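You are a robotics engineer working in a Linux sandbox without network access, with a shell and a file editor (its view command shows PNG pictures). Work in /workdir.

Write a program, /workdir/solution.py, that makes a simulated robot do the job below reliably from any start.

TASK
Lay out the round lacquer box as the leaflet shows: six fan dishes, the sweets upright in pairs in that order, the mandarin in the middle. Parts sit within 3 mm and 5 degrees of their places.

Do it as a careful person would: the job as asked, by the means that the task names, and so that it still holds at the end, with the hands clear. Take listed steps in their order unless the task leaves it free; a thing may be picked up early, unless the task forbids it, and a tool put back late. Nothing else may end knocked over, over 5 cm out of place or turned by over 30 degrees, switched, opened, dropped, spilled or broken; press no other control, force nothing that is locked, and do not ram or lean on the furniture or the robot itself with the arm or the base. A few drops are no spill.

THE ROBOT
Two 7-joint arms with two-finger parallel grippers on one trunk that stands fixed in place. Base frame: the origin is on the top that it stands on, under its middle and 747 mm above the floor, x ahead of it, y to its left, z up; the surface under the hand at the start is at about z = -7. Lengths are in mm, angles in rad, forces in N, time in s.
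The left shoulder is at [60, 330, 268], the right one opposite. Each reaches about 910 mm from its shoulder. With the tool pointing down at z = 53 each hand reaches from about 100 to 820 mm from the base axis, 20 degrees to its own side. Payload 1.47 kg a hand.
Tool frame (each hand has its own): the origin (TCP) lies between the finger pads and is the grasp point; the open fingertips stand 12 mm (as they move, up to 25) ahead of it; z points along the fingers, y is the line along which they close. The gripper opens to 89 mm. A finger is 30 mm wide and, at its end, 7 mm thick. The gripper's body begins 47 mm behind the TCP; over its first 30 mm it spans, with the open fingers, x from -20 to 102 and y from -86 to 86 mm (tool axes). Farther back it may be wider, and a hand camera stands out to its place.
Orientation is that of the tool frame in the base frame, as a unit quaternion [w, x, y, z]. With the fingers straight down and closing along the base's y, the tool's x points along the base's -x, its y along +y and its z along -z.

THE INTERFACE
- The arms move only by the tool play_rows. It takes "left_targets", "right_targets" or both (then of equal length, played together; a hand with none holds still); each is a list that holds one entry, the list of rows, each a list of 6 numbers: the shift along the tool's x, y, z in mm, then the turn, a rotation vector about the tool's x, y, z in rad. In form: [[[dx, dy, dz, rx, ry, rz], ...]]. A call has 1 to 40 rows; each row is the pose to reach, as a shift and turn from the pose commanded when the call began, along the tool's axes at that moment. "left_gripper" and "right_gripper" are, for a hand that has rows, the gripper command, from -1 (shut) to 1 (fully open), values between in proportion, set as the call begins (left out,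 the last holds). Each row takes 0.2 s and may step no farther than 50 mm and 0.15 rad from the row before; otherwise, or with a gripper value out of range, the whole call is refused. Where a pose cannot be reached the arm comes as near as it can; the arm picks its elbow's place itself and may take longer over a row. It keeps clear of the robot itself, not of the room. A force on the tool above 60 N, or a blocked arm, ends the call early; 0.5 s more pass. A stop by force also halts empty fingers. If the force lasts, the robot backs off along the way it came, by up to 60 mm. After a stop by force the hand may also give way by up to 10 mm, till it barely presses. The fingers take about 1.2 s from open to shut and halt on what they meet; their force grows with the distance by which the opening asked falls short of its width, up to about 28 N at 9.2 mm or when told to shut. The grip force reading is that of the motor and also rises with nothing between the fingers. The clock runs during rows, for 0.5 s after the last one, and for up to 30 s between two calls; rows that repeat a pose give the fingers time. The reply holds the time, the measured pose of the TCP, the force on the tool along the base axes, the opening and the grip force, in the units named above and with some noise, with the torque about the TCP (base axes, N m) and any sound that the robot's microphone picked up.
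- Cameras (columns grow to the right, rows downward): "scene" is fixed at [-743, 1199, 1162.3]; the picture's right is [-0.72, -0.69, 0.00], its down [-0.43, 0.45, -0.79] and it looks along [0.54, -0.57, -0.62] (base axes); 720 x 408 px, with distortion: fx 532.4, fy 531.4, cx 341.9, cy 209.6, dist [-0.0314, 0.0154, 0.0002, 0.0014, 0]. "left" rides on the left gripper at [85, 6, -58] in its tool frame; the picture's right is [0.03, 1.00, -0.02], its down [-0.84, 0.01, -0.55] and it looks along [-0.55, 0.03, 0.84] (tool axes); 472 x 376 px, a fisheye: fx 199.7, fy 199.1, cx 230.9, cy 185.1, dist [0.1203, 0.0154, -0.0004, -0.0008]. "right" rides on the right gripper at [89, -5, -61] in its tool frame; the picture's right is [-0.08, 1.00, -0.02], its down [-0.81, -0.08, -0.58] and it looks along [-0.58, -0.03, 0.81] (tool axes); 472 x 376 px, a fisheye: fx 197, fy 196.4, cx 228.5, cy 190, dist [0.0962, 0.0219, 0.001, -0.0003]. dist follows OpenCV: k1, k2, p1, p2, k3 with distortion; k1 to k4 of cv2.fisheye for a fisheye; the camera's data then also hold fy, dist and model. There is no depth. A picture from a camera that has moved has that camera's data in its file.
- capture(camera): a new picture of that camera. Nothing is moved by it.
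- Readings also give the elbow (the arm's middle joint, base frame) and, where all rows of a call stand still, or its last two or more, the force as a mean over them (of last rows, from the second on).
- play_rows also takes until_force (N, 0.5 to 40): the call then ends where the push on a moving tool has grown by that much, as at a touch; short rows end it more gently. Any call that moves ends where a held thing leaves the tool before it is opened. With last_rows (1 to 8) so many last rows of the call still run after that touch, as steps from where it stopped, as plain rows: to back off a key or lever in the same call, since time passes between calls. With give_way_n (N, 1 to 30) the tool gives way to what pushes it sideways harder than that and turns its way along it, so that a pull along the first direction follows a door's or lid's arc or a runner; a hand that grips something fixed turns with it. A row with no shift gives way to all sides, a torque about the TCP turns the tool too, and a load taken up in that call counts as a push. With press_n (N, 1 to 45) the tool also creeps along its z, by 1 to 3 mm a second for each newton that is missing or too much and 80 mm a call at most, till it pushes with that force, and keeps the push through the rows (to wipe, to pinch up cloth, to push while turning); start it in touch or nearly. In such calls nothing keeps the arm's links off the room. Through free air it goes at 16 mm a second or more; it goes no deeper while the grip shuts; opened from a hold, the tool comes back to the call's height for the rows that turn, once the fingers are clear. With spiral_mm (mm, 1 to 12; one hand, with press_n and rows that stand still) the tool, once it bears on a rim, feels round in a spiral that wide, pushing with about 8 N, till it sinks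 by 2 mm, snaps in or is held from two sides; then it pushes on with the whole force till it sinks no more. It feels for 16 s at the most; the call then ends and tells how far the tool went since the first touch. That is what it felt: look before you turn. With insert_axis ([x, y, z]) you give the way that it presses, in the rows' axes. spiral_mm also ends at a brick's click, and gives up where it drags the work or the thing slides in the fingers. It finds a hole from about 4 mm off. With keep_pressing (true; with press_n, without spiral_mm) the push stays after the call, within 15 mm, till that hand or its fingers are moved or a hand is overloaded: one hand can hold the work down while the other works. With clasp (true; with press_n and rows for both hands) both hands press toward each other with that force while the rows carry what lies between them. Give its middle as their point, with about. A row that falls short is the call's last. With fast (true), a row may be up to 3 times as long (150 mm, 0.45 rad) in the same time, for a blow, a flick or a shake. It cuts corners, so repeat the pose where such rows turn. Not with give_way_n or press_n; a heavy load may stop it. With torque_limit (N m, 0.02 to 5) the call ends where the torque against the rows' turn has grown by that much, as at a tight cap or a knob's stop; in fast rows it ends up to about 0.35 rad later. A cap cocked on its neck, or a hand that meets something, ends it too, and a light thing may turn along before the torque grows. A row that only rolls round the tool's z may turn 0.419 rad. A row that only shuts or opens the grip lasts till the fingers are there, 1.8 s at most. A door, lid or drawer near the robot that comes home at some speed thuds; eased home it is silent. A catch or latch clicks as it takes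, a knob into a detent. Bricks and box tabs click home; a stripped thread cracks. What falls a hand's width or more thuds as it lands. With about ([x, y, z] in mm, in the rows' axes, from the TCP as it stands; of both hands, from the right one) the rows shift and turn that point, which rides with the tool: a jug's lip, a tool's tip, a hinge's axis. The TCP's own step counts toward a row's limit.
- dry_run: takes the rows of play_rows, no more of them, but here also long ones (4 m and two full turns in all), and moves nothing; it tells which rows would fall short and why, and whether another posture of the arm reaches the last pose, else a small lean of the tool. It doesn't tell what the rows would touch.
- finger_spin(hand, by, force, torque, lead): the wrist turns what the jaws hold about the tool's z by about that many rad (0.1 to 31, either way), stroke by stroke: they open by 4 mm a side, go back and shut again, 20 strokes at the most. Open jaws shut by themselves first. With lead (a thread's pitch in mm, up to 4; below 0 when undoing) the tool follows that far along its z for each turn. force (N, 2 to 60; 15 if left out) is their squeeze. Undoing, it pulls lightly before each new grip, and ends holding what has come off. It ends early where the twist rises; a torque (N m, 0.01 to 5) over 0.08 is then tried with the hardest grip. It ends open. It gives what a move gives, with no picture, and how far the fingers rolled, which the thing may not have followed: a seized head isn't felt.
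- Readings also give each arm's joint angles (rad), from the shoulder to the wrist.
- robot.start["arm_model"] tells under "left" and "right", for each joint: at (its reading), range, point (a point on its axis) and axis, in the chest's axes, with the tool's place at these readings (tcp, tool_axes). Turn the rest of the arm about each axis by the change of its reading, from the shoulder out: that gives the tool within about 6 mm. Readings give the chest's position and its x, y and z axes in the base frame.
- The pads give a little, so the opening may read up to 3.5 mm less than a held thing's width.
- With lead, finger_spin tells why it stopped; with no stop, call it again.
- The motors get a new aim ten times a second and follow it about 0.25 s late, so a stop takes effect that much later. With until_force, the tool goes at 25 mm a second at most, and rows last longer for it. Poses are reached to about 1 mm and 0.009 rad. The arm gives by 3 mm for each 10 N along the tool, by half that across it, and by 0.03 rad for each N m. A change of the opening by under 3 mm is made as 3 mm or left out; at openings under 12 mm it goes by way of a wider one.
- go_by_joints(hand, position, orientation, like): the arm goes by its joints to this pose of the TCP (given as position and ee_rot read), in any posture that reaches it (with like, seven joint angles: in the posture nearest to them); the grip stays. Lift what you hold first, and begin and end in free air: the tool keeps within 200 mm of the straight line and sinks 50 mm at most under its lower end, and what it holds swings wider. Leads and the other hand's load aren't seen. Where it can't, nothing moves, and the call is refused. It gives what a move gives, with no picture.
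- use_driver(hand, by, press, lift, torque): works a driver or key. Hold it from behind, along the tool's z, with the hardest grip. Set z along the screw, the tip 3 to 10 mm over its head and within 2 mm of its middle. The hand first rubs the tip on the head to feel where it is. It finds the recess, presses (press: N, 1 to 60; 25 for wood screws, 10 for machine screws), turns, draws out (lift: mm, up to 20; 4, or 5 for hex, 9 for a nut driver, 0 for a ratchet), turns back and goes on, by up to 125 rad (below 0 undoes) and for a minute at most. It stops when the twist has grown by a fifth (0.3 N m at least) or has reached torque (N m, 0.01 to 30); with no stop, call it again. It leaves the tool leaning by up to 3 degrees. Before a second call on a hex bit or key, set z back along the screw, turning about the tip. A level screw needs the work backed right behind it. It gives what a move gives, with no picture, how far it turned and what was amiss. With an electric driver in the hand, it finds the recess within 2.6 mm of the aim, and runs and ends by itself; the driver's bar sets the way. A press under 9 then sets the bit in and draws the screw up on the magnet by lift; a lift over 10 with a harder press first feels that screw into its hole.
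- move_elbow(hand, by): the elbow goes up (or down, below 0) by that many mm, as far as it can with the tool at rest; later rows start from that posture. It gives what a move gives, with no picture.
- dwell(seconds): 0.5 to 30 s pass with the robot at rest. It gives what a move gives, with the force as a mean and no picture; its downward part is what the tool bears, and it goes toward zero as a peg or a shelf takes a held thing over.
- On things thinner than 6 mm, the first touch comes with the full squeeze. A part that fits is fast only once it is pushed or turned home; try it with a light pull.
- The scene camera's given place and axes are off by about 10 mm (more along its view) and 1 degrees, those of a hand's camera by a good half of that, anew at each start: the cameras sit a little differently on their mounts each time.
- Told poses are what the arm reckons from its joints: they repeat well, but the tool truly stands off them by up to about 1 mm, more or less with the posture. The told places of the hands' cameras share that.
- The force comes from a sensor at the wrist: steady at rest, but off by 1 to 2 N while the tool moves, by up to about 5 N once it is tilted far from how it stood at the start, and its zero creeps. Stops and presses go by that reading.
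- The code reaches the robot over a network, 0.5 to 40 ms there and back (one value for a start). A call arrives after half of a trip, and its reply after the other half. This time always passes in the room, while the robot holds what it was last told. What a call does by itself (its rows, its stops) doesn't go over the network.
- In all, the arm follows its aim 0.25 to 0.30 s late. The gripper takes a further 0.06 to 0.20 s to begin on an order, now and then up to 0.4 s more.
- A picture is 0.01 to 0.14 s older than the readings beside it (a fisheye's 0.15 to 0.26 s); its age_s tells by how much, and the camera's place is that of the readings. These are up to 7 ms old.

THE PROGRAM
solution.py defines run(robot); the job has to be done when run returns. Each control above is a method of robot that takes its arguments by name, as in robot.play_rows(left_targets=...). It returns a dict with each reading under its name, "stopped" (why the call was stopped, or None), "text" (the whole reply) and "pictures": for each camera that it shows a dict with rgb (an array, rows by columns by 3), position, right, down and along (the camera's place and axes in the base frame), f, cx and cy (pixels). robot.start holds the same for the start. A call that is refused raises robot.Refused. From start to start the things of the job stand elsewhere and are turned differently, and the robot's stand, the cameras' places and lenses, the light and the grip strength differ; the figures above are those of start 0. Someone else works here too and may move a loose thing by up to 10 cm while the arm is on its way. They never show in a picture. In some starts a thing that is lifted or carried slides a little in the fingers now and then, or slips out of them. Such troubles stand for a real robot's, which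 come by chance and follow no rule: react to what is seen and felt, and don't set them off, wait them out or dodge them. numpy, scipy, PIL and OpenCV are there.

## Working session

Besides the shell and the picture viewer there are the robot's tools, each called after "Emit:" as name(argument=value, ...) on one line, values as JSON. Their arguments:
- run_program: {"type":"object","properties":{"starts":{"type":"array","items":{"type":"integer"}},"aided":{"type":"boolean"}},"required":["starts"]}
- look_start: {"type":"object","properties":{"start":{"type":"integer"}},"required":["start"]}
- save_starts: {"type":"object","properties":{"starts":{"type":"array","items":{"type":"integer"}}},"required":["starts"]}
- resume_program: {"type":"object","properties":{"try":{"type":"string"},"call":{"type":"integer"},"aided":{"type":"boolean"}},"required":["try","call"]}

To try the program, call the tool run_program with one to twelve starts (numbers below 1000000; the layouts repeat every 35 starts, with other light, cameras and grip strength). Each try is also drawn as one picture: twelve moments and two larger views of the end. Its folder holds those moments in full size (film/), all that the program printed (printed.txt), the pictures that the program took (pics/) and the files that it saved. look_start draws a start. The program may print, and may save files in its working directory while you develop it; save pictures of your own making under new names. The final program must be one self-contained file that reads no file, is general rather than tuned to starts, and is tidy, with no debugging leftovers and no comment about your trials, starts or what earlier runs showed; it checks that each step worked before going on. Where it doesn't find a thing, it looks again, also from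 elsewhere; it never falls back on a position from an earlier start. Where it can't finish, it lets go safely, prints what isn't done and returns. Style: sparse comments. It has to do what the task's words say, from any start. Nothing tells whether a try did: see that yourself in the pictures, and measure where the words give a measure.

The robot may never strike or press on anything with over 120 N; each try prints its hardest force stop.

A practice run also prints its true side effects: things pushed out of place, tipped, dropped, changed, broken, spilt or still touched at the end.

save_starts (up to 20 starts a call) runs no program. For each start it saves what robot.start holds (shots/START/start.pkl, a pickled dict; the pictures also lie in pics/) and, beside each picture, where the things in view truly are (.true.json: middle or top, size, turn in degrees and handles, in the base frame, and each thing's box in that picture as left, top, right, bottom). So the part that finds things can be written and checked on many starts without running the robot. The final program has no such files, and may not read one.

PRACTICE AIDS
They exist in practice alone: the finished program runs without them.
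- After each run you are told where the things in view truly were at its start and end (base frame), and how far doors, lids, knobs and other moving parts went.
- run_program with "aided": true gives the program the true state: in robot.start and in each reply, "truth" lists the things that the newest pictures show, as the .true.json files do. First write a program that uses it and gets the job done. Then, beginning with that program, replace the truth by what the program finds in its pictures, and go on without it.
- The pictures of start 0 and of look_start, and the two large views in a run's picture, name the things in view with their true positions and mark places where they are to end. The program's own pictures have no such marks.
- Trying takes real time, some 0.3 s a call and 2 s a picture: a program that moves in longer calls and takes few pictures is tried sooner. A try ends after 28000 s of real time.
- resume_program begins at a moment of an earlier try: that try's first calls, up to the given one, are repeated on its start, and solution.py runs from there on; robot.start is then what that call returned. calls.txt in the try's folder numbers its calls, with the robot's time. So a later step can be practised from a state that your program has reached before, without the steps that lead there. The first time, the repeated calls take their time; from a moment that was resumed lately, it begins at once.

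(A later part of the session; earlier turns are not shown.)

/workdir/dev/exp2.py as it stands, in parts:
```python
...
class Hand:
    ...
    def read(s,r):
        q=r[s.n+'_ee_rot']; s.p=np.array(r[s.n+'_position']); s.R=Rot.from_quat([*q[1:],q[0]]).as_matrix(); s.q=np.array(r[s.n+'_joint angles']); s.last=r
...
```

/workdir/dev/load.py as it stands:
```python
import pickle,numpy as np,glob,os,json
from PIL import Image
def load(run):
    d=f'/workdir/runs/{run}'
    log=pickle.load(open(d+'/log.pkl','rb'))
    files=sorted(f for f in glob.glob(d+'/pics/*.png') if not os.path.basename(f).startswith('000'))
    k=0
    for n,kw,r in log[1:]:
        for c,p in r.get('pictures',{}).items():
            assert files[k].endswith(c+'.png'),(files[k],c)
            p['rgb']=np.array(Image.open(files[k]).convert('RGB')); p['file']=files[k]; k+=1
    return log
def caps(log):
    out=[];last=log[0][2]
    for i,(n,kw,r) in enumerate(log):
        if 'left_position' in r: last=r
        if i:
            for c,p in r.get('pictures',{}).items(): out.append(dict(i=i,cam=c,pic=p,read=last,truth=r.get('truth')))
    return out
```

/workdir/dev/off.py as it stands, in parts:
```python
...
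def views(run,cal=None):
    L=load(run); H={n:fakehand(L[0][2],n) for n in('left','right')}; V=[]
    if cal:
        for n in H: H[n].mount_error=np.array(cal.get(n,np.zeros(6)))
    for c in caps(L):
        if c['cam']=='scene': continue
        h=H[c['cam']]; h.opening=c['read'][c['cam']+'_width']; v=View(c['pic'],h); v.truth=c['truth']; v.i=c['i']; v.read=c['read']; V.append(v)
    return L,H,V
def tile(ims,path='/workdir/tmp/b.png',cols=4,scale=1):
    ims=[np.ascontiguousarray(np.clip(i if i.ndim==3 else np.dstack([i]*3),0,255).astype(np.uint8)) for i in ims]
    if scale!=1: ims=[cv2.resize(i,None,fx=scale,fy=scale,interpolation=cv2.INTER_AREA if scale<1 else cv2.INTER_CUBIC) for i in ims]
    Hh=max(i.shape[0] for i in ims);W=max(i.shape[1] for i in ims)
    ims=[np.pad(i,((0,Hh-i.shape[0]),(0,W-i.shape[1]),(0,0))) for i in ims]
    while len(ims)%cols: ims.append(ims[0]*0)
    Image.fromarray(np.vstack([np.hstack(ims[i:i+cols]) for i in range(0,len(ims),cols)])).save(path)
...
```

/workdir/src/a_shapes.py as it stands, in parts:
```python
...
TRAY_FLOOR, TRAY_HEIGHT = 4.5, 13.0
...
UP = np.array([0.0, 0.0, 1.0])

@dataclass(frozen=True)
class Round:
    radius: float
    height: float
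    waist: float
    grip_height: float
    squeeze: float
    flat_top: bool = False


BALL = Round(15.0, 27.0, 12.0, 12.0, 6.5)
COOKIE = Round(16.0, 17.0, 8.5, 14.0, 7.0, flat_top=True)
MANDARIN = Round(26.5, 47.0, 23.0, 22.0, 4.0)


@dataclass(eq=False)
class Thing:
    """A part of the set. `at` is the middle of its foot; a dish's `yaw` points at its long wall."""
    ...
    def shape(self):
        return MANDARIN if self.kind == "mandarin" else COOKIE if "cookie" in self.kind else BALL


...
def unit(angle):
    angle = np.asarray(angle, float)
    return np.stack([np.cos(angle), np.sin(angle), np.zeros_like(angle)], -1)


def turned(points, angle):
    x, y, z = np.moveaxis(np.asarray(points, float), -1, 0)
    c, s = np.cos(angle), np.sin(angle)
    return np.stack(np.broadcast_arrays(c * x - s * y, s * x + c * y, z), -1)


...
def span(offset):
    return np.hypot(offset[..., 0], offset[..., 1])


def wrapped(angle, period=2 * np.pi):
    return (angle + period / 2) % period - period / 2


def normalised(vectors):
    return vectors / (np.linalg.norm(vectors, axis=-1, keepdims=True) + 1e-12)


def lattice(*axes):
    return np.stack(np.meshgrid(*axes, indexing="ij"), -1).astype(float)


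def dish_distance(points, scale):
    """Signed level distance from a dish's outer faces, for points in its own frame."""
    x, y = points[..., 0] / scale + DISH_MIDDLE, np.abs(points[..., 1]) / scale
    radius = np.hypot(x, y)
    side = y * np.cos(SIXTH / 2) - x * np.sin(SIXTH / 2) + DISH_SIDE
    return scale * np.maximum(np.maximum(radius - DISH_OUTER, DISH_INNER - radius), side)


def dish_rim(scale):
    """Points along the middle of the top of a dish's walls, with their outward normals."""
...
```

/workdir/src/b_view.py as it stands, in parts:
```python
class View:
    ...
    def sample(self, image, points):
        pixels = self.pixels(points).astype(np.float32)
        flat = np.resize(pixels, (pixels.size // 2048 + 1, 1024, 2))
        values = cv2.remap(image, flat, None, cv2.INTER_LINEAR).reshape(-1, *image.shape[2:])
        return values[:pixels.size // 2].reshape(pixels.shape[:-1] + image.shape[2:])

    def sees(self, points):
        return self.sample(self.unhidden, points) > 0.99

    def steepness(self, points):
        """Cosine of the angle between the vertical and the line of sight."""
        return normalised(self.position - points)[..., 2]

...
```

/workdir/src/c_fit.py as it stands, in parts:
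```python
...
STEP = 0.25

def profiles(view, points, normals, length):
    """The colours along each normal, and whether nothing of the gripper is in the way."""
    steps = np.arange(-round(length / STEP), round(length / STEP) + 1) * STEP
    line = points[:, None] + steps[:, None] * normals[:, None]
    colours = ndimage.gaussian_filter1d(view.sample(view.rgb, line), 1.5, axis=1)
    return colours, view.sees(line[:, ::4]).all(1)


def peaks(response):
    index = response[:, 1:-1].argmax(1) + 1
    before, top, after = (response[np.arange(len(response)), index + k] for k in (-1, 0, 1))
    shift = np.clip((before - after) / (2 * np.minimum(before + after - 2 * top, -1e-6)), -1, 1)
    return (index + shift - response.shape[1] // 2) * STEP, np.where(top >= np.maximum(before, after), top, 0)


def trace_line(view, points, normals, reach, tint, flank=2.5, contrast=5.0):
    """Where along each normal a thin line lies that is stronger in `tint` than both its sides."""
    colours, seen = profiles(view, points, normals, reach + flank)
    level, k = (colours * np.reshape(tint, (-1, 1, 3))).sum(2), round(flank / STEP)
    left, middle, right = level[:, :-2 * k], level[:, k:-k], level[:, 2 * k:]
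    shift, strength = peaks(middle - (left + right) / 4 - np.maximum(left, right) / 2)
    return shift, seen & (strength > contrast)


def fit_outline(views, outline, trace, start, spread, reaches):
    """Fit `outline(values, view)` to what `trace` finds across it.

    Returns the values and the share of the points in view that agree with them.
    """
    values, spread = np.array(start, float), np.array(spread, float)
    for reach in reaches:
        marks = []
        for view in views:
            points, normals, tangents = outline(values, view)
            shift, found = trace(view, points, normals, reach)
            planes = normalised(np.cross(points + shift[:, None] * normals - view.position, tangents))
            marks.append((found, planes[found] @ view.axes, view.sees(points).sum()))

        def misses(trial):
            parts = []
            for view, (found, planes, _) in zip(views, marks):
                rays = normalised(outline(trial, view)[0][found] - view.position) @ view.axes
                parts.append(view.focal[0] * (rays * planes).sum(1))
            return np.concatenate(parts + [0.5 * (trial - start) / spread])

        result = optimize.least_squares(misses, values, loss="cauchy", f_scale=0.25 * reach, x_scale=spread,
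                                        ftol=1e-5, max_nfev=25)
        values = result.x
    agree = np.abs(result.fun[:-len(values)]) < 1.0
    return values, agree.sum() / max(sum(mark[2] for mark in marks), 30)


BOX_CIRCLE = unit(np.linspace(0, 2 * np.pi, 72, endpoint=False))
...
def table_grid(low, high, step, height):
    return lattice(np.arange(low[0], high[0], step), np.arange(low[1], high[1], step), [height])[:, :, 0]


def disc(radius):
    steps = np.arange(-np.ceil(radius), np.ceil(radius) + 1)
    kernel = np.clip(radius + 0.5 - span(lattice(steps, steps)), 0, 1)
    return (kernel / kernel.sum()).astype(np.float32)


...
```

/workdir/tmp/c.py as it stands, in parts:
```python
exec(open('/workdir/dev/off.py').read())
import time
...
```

```bash
cd /workdir; cat > src/d_find.py <<'E'
CELL = 4.0
TABLE_LOW, TABLE_HIGH = np.array([-100.0, -900.0]), np.array([800.0, 900.0])


def blur(image, sigma):
    return cv2.GaussianBlur(image.astype(np.float32), (0, 0), sigma)


def wood_chroma(views, box):
    around = box.at + np.array([140, 160, 180, 200])[:, None, None] * box.scale * BOX_CIRCLE
    seen = np.concatenate([view.sample(view.chroma, around)[view.sees(around)] for view in views])[:, :2]
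    middle = np.median(seen, 0)
    return np.median(seen[span(seen - middle) < np.median(span(seen - middle))], 0)


def against_wood(view, table, height):
    """The picture laid flat at a height over the table: its colour less the wood's, and what is in view."""
    grid = table_grid(TABLE_LOW, TABLE_HIGH, CELL, table + height)
    seen = view.sees(grid) & (view.steepness(grid) > 0.35)
    excess = view.sample(view.chroma, grid)
    excess[..., :2] -= view.hand.wood
    local = np.zeros_like(excess)
    for _ in range(3):
        wood = (seen & (span(excess - local) < 0.11))[::3, ::3, None]
        coarse = blur(excess[::3, ::3] * wood, 5) / (blur(wood, 5)[..., None] + [0.02, 0.02, 1e-4])
        local = cv2.resize(coarse.astype(np.float32), excess.shape[1::-1])
    return excess - local, seen


def bare_table(view, table):
    excess, seen = against_wood(view, table, 0)
    wood = seen & (blur(span(excess), 1) < 0.10) & (excess[..., 2] > -0.6)
    return ndimage.binary_opening(wood, disc(4) > 0)


def find_dishes(views, table, scale):
    """Fan-shaped patches that are whiter than the wood around them, as (score, dish), best first."""
    white = weight = 0
    for view in views:
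        excess, seen = against_wood(view, table, 0.6 * DISH_HEIGHT * scale)
        trust = seen * view.steepness(table_grid(TABLE_LOW, TABLE_HIGH, CELL, table)) ** 6
        level = np.clip((excess[..., 1] - excess[..., 0]) / 0.16, 0, 1)
        white, weight = white + trust * np.where(excess[..., 2] > -0.45, level, 0.3), weight + trust
    white = ((white + 0.002) / (weight + 0.005)).astype(np.float32)
    steps = np.arange(-20, 21) * CELL
    patch, yaws, scores = lattice(steps, steps, [0])[:, :, 0], np.radians(np.arange(0, 360, 6)), []
    for yaw in yaws:
        distance = dish_distance(turned(patch, -yaw), scale)
        inside, outside = np.clip(-distance - 1, 0, 4), np.clip(distance, 0, 4) * (distance < 16)
        scores.append(cv2.filter2D(white, -1, (inside / inside.sum() - outside / outside.sum()).astype(np.float32)))
    score, yaw = np.max(scores, 0), yaws[np.argmax(scores, 0)]
    cells = np.argwhere((score == ndimage.maximum_filter(score, footprint=disc(12) > 0)) & (score > 0.3))
    found = [(score[i, j], Thing("dish", np.r_[TABLE_LOW + CELL * np.array([i, j]), table], yaw[i, j])) for i, j in cells]
    return sorted(found, key=lambda entry: -entry[0])


E
cat >> dev/off.py <<'E'
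def setup011(s):
    c=pickle.load(open('/workdir/tmp/cal2.pkl','rb')); L,H,V=views(f'011_start{s}',{n:c[s,n][:6] for n in('left','right') if (s,n) in c})
    x=c.get((s,'left'),c[s,'right']); B=Box(x[6:9],x[9],x[10])
    for n in H: H[n].wood=wood_chroma([v for v in V if v.hand.name==n],B)
    S=[v for n in H for v in [w for w in V if w.hand.name==n][:3]]
    return L,H,V,S,B
def truths(V,key):
    out=[]
    for v in V:
        for t in v.truth or []:
            if any(k in t['name'] for k in key) and 'centre' in t and not any(o['name']==t['name'] and np.hypot(*(np.array(o['centre'])-t['centre'])[:2])<5 for o in out): out.append(t)
    return out
def dish_truth(t):
    s=t['size'][0]/106.4; yaw=np.radians(t['yaw']+90); return Thing('dish',np.r_[t['centre'][:2],t['foot_top_z'][0]]+(DISH_MIDDLE-79.3)*s*unit(yaw),yaw)
E
cat > tmp/d.py <<'E'
exec(open('/workdir/dev/off.py').read())
import time
ims=[]
for s in (0,1,7,9,15,19):
    L,H,V,S,B=setup011(s); t=time.time()
    D=find_dishes(S,B.at[2],B.scale); t=time.time()-t; T=[dish_truth(t) for t in truths(V,['dish'])]
    o=f'{s} t{t:.1f} wood {H["left"].wood}{H["right"].wood} '
    for sc,d in D[:10]:
        k=min(T,key=lambda t:span(t.at-d.at)); e=span(k.at-d.at)
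        o+=f' {sc:.2f}:'+(f'{e:.0f}/{np.degrees(wrapped(k.yaw-d.yaw)):.0f}' if e<30 else f'X{d.at[:2].astype(int)}')
    print(o)
    n=sum(bare_table(v,B.at[2]).astype(int) for v in S)
    g=table_grid(TABLE_LOW,TABLE_HIGH,CELL,B.at[2]); w=[v.sees(g)*v.steepness(g)**12+1e-9 for v in S]
    im=sum(v.sample(v.rgb,g)*k[...,None] for v,k in zip(S,w))/sum(w)[...,None]
    ims+=[im[::-1,::-1],(np.minimum(n,3)*80)[::-1,::-1]]
tile(ims,cols=4)
E
python tmp/d.py
```

```text
0 t0.5 wood [ 0.1  -0.39][ 0.22 -0.38]  0.84:3/0 0.83:3/0 0.80:3/-4 0.78:4/5 0.67:2/-2 0.63:3/-1 0.63:X[252 892] 0.57:X[ 108 -160] 0.53:X[-96 680] 0.52:X[116 -24]
1 t0.5 wood [ 0.29 -0.35][ 0.31 -0.33]  0.84:2/-2 0.81:3/3 0.76:4/1 0.73:6/2 0.70:2/-4 0.61:3/1 0.57:X[488 644] 0.51:X[ 376 -444] 0.50:X[ 396 -336] 0.49:X[ 484 -312]
7 t0.5 wood [ 0.21 -0.12][ 0.17 -0.19]  0.87:2/0 0.87:5/0 0.85:3/3 0.85:0/7 0.83:4/-1 0.72:3/-11 0.63:X[404 896] 0.63:X[412 756] 0.62:X[ 432 -356] 0.60:X[340 744]
9 t0.5 wood [ 0.24 -0.14][ 0.19 -0.22]  0.86:3/0 0.79:1/3 0.79:1/5 0.78:3/4 0.74:3/5 0.68:3/-3 0.64:X[492 696] 0.58:X[424 712] 0.58:X[796 424] 0.57:X[500 844]
15 t0.5 wood [ 0.2  -0.23][ 0.35 -0.09]  0.87:3/4 0.85:6/-1 0.83:5/1 0.79:6/0 0.75:7/1 0.74:4/7 0.64:X[364 368] 0.62:X[428 376] 0.58:X[432 516] 0.57:X[-100  872]
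19 t0.5 wood [ 0.23 -0.28][ 0.19 -0.36]  0.84:2/9 0.83:5/1 0.81:3/-2 0.78:4/6 0.78:3/0 0.67:3/0 0.63:X[240 876] 0.63:X[308 884] 0.53:X[488   8] 0.53:X[-16 -24]
```

View /workdir/tmp/b.png

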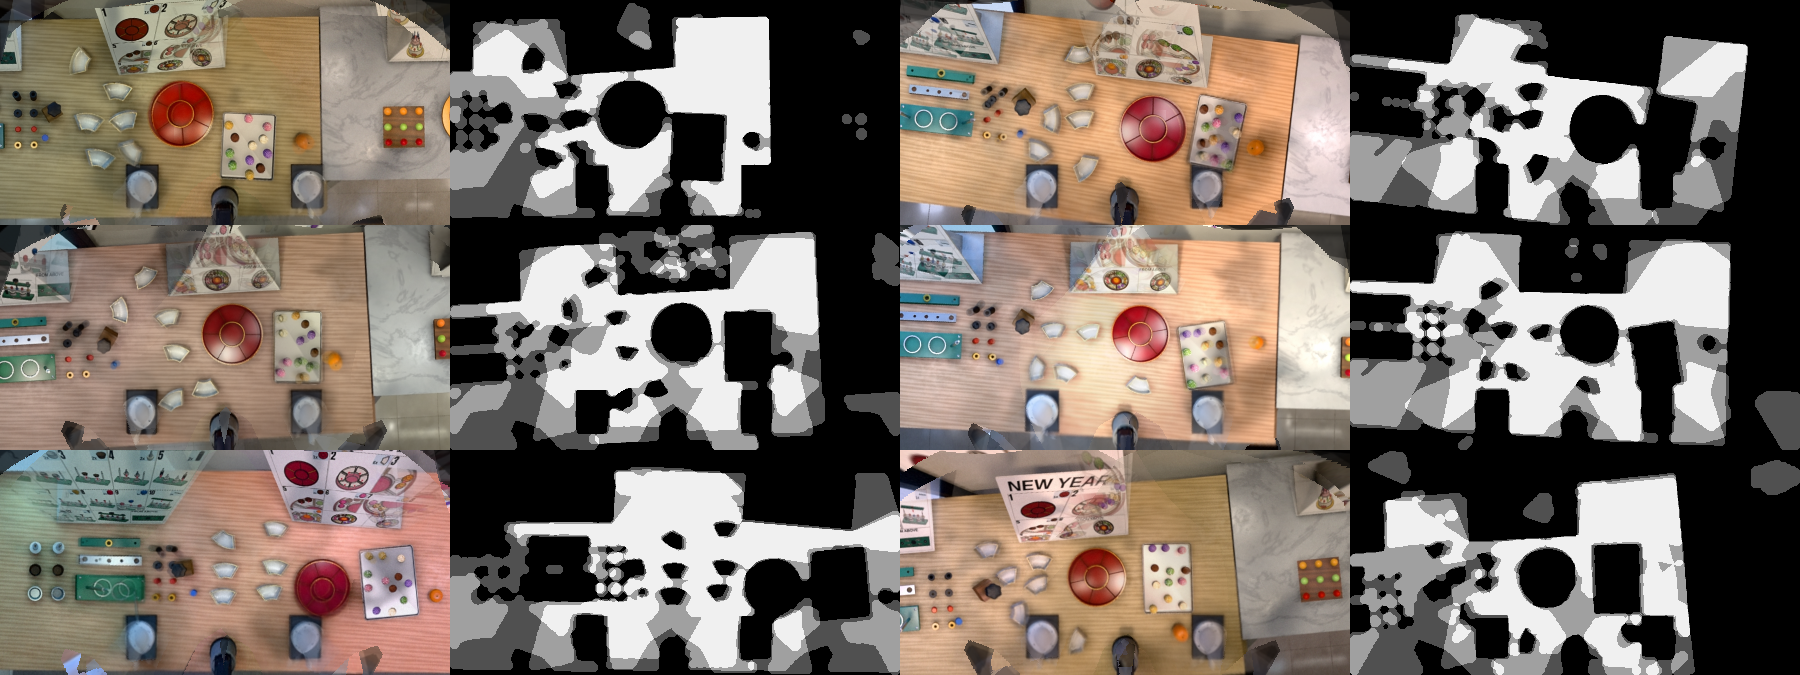

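```bash
cd /workdir; cat >> src/d_find.py <<'E'
def round_contrast(views, low, high, height, radius):
    """How well a ball of this radius stands out, all round, at each place of a level grid."""
    step = radius / 6
    grid = table_grid(low, high, step, height)
    total = weight = 0
    for view in views:
        flat = blur(view.sample(view.chroma, grid) * [1, 1, 0.5], 1)
        sides = []
        for out in BOX_CIRCLE[::6, :2]:
            inner, outer = (ndimage.shift(flat, np.r_[np.round(-k * out), 0], order=0, mode="nearest") for k in (3.6, 8))
            sides.append(np.linalg.norm(inner - outer, axis=-1))
        seen = ndimage.minimum_filter(view.sees(grid), 13)
        trust = seen * view.steepness(grid) ** 6
        total, weight = total + trust * np.minimum(np.sort(sides, 0)[1:5].mean(0), 0.5), weight + trust
    return grid, total / (weight + 0.01)


def find_rounds(views, low, high, height, radius, least=0.05):
    grid, score = round_contrast(views, low, high, height, radius)
    score = blur(score, 1)
    cells = np.argwhere((score == ndimage.maximum_filter(score, footprint=disc(9) > 0)) & (score > least))
    return sorted(((score[i, j], grid[i, j]) for i, j in cells), key=lambda entry: -entry[0])


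E
cat > tmp/s.py <<'E'
exec(open('/workdir/dev/off.py').read())
import time
rec=[]
for s in (0,1,7,9,15,19):
    L,H,V,S,B=setup011(s); t=time.time()
    D=find_rounds(S,(0,B.at[1]-600),(560,B.at[1]-100),B.at[2]+14*B.scale,15.5*B.scale); t=time.time()-t; T=truths(V,['ball','cookie','puff'])
    o=f'{s} t{t:.1f} n{len(T)}'
    for sc,p in D[:19]:
        k=min(T,key=lambda t:span(t['centre']-p)); e=span(k['centre']-p)
        o+=f' {sc:.2f}:'+(f'{k["name"][0]}{e:.0f}' if e<12 else f'X{p[0]:.0f},{p[1]-B.at[1]:.0f}')
    print(o)
    for v in V:
        for t in T:
            P=np.array(t['centre'],float)
            if v.steepness(P)<0.75: continue
            ins=P+np.array([0,4,7,9])[:,None,None]*BOX_CIRCLE[::4]*B.scale; out=P+22*B.scale*BOX_CIRCLE
            if not(v.sees(ins).all() and v.sees(out).all()): continue
            a=np.log(v.sample(v.rgb,ins).reshape(-1,3).mean(0)+10); a=np.r_[a[0]-a[1],a[2]-a[1],a[1]]; o=v.sample(v.chroma,out); b=np.median(o[o[:,2]>=np.median(o[:,2])],0)
            rec.append((t['name'],s,v.hand.name,a-b,b))
for n in SWEETS:
    A=np.array([r[3] for r in rec if r[0]==n]); print(n,len(A),'mean',A.mean(0),'sd',A.std(0),'min',A.min(0),'max',A.max(0))
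for s in (0,1,7,9,15,19):
    for h in('left','right'):
        A=[r for r in rec if r[1]==s and r[2]==h]
        if A: print(s,h,'bg',np.mean([r[4] for r in A],0),np.std([r[4] for r in A],0),' '.join(f"{n[0]}{np.mean([r[3][:2] for r in A if r[0]==n] or [[9,9]],0)}" for n in SWEETS))
E
python tmp/s.py
```

```text
0 t0.2 n10 0.48:c1 0.47:c2 0.46:X164,-267 0.45:s2 0.43:X191,-335 0.37:g2 0.37:s4 0.33:g4 0.31:r2 0.29:r1 0.27:X257,-472 0.21:X355,-119 0.16:X544,-100 0.12:X128,-450 0.12:X30,-204 0.12:X137,-485 0.11:X131,-540 0.10:a2 0.10:X66,-578
1 t0.1 n9 0.48:c4 0.48:c2 0.46:X332,-345 0.45:s1 0.41:X222,-293 0.39:X213,-437 0.38:g1 0.36:s1 0.33:r0 0.30:g6 0.29:r2 0.23:X476,-126 0.21:X271,-337 0.19:X116,-279 0.18:X235,-102 0.17:X529,-113 0.17:X269,-113 0.17:X14,-282 0.16:X127,-171
7 t0.2 n9 0.48:c4 0.48:c2 0.45:X365,-318 0.43:s2 0.41:X343,-278 0.39:X279,-407 0.37:X261,-427 0.32:s1 0.28:g1 0.27:g3 0.26:r2 0.26:r1 0.21:X322,-100 0.14:X558,-120 0.13:X99,-240 0.12:X424,-197 0.12:X124,-346 0.11:X134,-313 0.11:a4
9 t0.2 n9 0.49:c4 0.48:c2 0.39:X363,-182 0.37:X373,-234 0.34:g6 0.34:s5 0.34:s6 0.29:g9 0.29:X344,-478 0.23:r2 0.19:r6 0.13:X124,-323 0.11:X122,-234 0.11:X2,-330 0.10:X105,-213 0.10:X19,-213 0.10:X131,-270 0.10:a10 0.09:X387,-100
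15 t0.2 n9 0.48:c1 0.48:c2 0.46:X160,-219 0.42:X264,-343 0.40:s1 0.39:s2 0.34:X216,-450 0.33:g1 0.30:r3 0.28:X507,-239 0.26:g2 0.26:r2 0.24:X524,-117 0.21:X531,-219 0.16:X216,-101 0.15:X361,-314 0.10:X281,-105 0.10:X558,-343 0.10:a2
19 t0.2 n9 0.48:c2 0.48:c2 0.44:X406,-265 0.43:X403,-216 0.34:X96,-315 0.33:s4 0.33:s4 0.28:r3 0.28:r3 0.25:g4 0.24:g4 0.17:X5,-502 0.17:X121,-494 0.14:X123,-406 0.10:X263,-231 0.09:a6 0.09:X22,-379 0.09:X66,-130 0.07:X37,-165
sesame ball 26 mean [ 0.18 -0.62 -0.16] sd [0.05 0.09 0.16] min [ 0.1  -0.78 -0.55] max [ 0.29 -0.41  0.14]
green tea ball 26 mean [-0.22 -0.47 -0.22] sd [0.05 0.11 0.16] min [-0.34 -0.72 -0.55] max [-0.08 -0.3   0.05]
cocoa cookie 23 mean [ 0.53 -0.64 -1.14] sd [0.06 0.16 0.13] min [ 0.44 -0.94 -1.41] max [ 0.66 -0.39 -0.88]
rose coconut ball 22 mean [ 0.4   0.18 -0.37] sd [0.07 0.06 0.13] min [ 0.21  0.08 -0.65] max [ 0.55  0.29 -0.09]
almond cookie 13 mean [ 0.03 -0.13  0.06] sd [0.02 0.04 0.09] min [ 0.01 -0.2  -0.12] max [ 0.07 -0.08  0.19]/workdir/tmp/s.py:21: RuntimeWarning: Mean of empty slice.
  A=np.array([r[3] for r in rec if r[0]==n]); print(n,len(A),'mean',A.mean(0),'sd',A.std(0),'min',A.min(0),'max',A.max(0))
numpy/_core/_methods.py:144: RuntimeWarning: invalid value encountered in scalar divide
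  ret = ret.dtype.type(ret / rcount)
numpy/_core/_methods.py:222: RuntimeWarning: Degrees of freedom <= 0 for slice
  ret = _var(a, axis=axis, dtype=dtype, out=out, ddof=ddof,
numpy/_core/_methods.py:180: RuntimeWarning: invalid value encountered in divide
  arrmean = um.true_divide(arrmean, div, out=arrmean,
numpy/_core/_methods.py:214: RuntimeWarning: invalid value encountered in scalar divide
  ret = ret.dtype.type(ret / rcount)
Traceback (most recent call last):
  File "/workdir/tmp/s.py", line 21, in <module>
    A=np.array([r[3] for r in rec if r[0]==n]); print(n,len(A),'mean',A.mean(0),'sd',A.std(0),'min',A.min(0),'max',A.max(0))
                                                                                                    ~~~~~^^^
ValueError: zero-size array to reduction operation minimum which has no identity
```

```bash
cd /workdir; python - <<'E'
s=open('src/a_shapes.py').read()
a=s.index('@dataclass(frozen=True)\nclass Round'); b=s.index('@dataclass(eq=False)')
s=s[:a]+'''@dataclass(frozen=True)
class Round:
    """A cylinder about the height `waist`, its edges rounded by `fillet`, cut off at the foot."""
    radius: float
    height: float
    waist: float
    fillet: float
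    grip_height: float
    squeeze: float


BALL = Round(15.0, 27.0, 12.0, 15.0, 12.0, 6.5)
COOKIE = Round(16.0, 17.0, 8.5, 2.5, 14.0, 7.0)
MANDARIN = Round(26.5, 47.0, 23.5, 23.5, 22.0, 4.0)


'''+s[b:]
open('src/a_shapes.py','w').write(s)
s=open('src/c_fit.py').read()
s=s.replace('''def profiles(view, points, normals, length):''','''def profiles(view, image, points, normals, length):''').replace("view.sample(view.rgb, line), 1.5","view.sample(image, line), 1.5").replace("profiles(view, points, normals, reach + flank)","profiles(view, view.rgb, points, normals, reach + flank)")
s=s.replace('''def fit_outline(''','''def trace_edge(view, points, normals, reach, flank=2.0):
    """Where along each normal the colour steps from the thing's own to that of its background."""
    colours, seen = profiles(view, view.chroma, points, normals, reach + flank)
    colours, k = colours * [1, 1, 0.4], round(flank / STEP)
    change = normalised(colours[:, :k].mean(1) - colours[:, -k:].mean(1))
    running = np.cumsum((colours * change[:, None]).sum(2), 1)
    shift, strength = peaks((2 * running[:, k:-k] - running[:, :-2 * k] - running[:, 2 * k:]) / k)
    return shift - STEP / 2 * -1, seen & (strength > 0.02)


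def fit_outline(''').replace("shift - STEP / 2 * -1","shift + STEP / 2")
s+='''def silhouette(shape, view, at, scale):
    """The outline of a round thing as a view sees it, relative to the thing's foot."""
    towards = view.position - at - scale * shape.waist * UP
    lean = scale * shape.radius / np.linalg.norm(towards)
    across = normalised(np.cross(towards, view.axes[:, 1]))
    ring = BOX_CIRCLE[::2, :2] @ [across, normalised(np.cross(towards, across))]
    normals = np.sqrt(1 - lean ** 2) * ring + lean * normalised(towards)
    points = shape.fillet * normals + (shape.radius - shape.fillet) * normalised(normals * [1, 1, 0])
    points[:, 2] += shape.waist + (shape.height - shape.waist - shape.fillet) * np.sign(normals[:, 2])
    return scale * points, normals, np.cross(towards, normals)


def fit_round(views, thing, scale, reaches=(6, 3, 2), height_spread=0.02):
    shapes = {view: silhouette(thing.shape, view, thing.at, scale) for view in views}

    def outline(values, view):
        points, normals, tangents = shapes[view]
        return values[:3] + points + values[3] * normals, normals, tangents

    values, share = fit_outline(views, outline, trace_edge, np.r_[thing.at, 0], [8, 8, height_spread, 0.15], reaches)
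    return replace(thing, at=values[:3]), share


RIM_TINT = np.array([0.7, 0.6, -0.3])


def fit_dish(views, dish, scale, reaches=(7, 4, 2.5), height_spread=0.02, lean_spread=1e-4):
    """The dish as fitted to the bright top of its walls, its lean, and the share of them found."""
    rim, out = dish_rim(scale)

    def outline(values, view):
        axes = Rotation.from_euler("ZYX", values[3:]).as_matrix()
        return values[:3] + rim @ axes.T, out @ axes.T, np.cross(UP, out) @ axes.T

    def trace(view, points, normals, reach):
        return trace_line(view, points, normals, reach, RIM_TINT, flank=3.5, contrast=3.0)

    spread = [8, 8, height_spread, 0.15, lean_spread, lean_spread]
    values, share = fit_outline(views, outline, trace, np.r_[dish.at, dish.yaw, 0, 0], spread, reaches)
    return replace(dish, at=values[:3], yaw=values[3]), np.hypot(*values[4:]), share


'''
open('src/c_fit.py','w').write(s)
E
cat > tmp/s.py <<'E'
exec(open('/workdir/dev/off.py').read())
import time
def best(V,P,n=2): return sorted(V,key=lambda v:-v.sees(P+15*BOX_CIRCLE).mean()*v.steepness(P)**2/np.linalg.norm(v.position-P))[:n]
ims=[]
for s in (0,1,7,9,15,19):
    L,H,V,S,B=setup011(s); t=time.time()
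    D=find_rounds(V,(0,B.at[1]-600),(560,B.at[1]-100),B.at[2]+14*B.scale,15.5*B.scale,0.04); T=truths(V,['ball','cookie','puff'])
    o=f'{s} n{len(T)}'; row=[]
    for sc,p in D[:22]:
        k=min(T,key=lambda t:span(t['centre']-p)); e=span(k['centre']-p); W=best(V,p)
        f,sh=max((fit_round(W,Thing(n,np.r_[p[:2],B.at[2]+TRAY_FLOOR*B.scale]),B.scale) for n in('ball','cookie')),key=lambda x:x[1])
        o+=f' {sc:.2f}/{sh:.2f}{f.kind[0]}'+(f':{k["name"][0]}{span(k["centre"]-f.at):.1f}' if e<12 else '')
        g=lattice(np.arange(-30,30,.75),np.arange(-30,30,.75),[0])[:,:,0]+p; row.append(W[0].sample(W[0].rgb,g))
    print(o); ims.append(np.hstack(row))
    D=find_dishes(S,B.at[2],B.scale); T=[dish_truth(t) for t in truths(V,['dish'])]; o='   dish'
    for sc,d in D[:11]:
        f,_,sh=fit_dish(best(S,d.at),d,B.scale,(9,6,4,3)); k=min(T,key=lambda t:span(t.at-d.at))
        o+=f' {sc:.2f}/{sh:.2f}'+(f':{span(k.at-f.at):.1f},{np.degrees(wrapped(k.yaw-f.yaw)):.1f}' if span(k.at-d.at)<30 else 'X')
    print(o)
tile(ims,cols=1)
E
python tmp/s.py
```

```text
0 n10 0.48/1.00b:c2.1 0.48/1.00b:c3.8 0.44/0.96b:s0.4 0.44/1.00b 0.43/0.97b 0.35/1.00b:s1.5 0.35/0.94b:g0.3 0.33/0.94b:g1.7 0.31/0.96b:r1.6 0.28/0.94c:r0.6 0.27/0.53b 0.25/0.42b 0.22/0.33c 0.19/0.44b 0.16/0.60b 0.12/0.74c 0.12/0.42b 0.12/1.00b:a1.1 0.12/0.54b 0.12/0.46b 0.11/0.42c 0.10/0.26b
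   dish 0.84/0.87:2.0,-1.6 0.83/0.96:0.9,-0.2 0.80/0.95:0.7,0.2 0.78/0.82:1.0,0.5 0.67/0.92:1.4,-0.1 0.63/0.90:1.4,0.4 0.63/0.32X 0.57/0.27X 0.53/0.20X 0.52/0.33X 0.52/0.47X
1 n9 0.48/1.00c:c0.7 0.48/0.90c:c1.5 0.46/0.74b 0.44/0.81b:s1.4 0.41/1.00b 0.39/0.59c 0.36/0.83b:s0.7 0.36/0.65b:g1.7 0.32/0.86b:r1.6 0.30/0.86c:g1.8 0.29/0.78b:r2.5 0.23/0.71b 0.23/0.40c 0.21/0.35b 0.21/0.93c 0.19/0.47b 0.17/0.52c 0.15/0.62c 0.15/0.51b 0.15/0.53c 0.14/0.99c:a1.3 0.10/0.34b
   dish 0.84/0.94:0.4,-0.0 0.81/0.92:0.8,-0.2 0.76/0.95:0.4,0.7 0.73/0.91:0.9,-0.2 0.70/0.79:1.4,0.7 0.61/0.81:0.6,-0.9 0.57/0.34X 0.51/0.26X 0.50/0.27X 0.49/0.38X 0.48/0.37X
7 n9 0.48/1.00b:c2.5 0.48/0.94b:c3.5 0.44/0.71c 0.41/0.79b:s0.8 0.40/0.61b 0.39/0.46b 0.37/0.46b 0.32/0.67c:s5.2 0.28/0.90b:g2.9 0.27/0.78b:g3.5 0.26/0.93b:r2.1 0.26/0.92b:r3.4 0.16/0.32b 0.14/0.65b 0.13/0.42c 0.13/0.44c 0.13/0.78c 0.13/0.96c:a0.7 0.12/0.62c 0.11/0.61b 0.11/0.40b 0.10/0.67b
   dish 0.87/0.86:1.0,-0.9 0.87/0.90:1.4,0.2 0.85/0.99:1.2,0.8 0.85/0.99:0.2,0.1 0.83/0.74:1.2,0.5 0.72/0.70:2.1,2.2 0.63/0.25X 0.63/0.27X 0.62/0.34X 0.60/0.30X 0.60/0.28X
9 n9 0.49/1.00b:c2.5 0.48/1.00b:c1.7 0.38/1.00b 0.36/1.00b 0.34/0.68b:g2.2 0.33/0.97b:s5.8 0.33/0.96b:s3.3 0.29/0.38b 0.29/0.76c:g5.8 0.23/0.75b:r2.2 0.19/0.68b:r3.8 0.17/0.38c 0.13/0.62c 0.13/0.38c 0.11/0.42b 0.11/0.39b 0.11/0.39b 0.10/0.99c:a5.8 0.10/0.54b 0.10/0.44c 0.09/0.85c 0.05/0.22b
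   dish 0.86/0.63:1.8,0.9 0.79/0.77:2.7,0.8 0.79/0.98:2.5,0.6 0.78/0.60:5.5,0.5 0.74/0.81:4.1,-0.9 0.68/0.54:5.9,-1.2 0.64/0.31X 0.58/0.42X 0.58/0.11X 0.57/0.47X 0.56/0.31X
15 n9 0.48/1.00b:c0.9 0.48/0.92b:c1.4 0.44/0.67b 0.42/0.65b 0.39/0.78b:s2.0 0.37/0.83b:s2.1 0.34/0.74b 0.33/0.74b:g3.1 0.28/0.81c:g4.2 0.28/0.74b 0.26/0.69b:r1.8 0.26/0.90b:r1.4 0.23/0.57b 0.20/0.61b 0.16/0.46c 0.16/0.42c 0.16/0.39c 0.15/0.82b 0.10/0.35b 0.10/0.90b:a1.7 0.04/0.35b 0.04/0.47c
   dish 0.87/0.72:1.1,-0.1 0.85/0.98:2.4,0.4 0.83/0.81:2.4,1.2 0.79/0.71:4.7,-0.9 0.75/0.76:2.7,-0.3 0.74/0.59:4.7,0.6 0.64/0.43X 0.62/0.26X 0.58/0.40X 0.57/0.22X 0.57/0.23X
19 n9 0.48/1.00b:c3.2 0.48/0.86b:c3.2 0.43/0.67c 0.41/0.69b 0.34/0.60c 0.32/0.83c:s3.6 0.29/0.89b:s2.1 0.28/0.79b:r4.3 0.27/0.81c:r3.7 0.25/0.83b:g3.6 0.24/0.85b:g2.9 0.17/0.64b 0.17/0.50b 0.16/0.42b 0.14/0.49c 0.14/0.44c 0.14/0.26c 0.13/0.28c 0.11/0.86b 0.10/0.88b:a3.2 0.09/0.42b 0.05/0.21b
   dish 0.84/0.74:1.7,-0.1 0.83/0.37:9.4,2.5 0.81/0.84:0.8,-0.5 0.78/0.67:3.3,1.7 0.78/0.84:1.3,-0.8 0.67/0.69:1.3,2.0 0.63/0.44X 0.63/0.27X 0.53/0.40X 0.53/0.00X 0.51/0.32X
```

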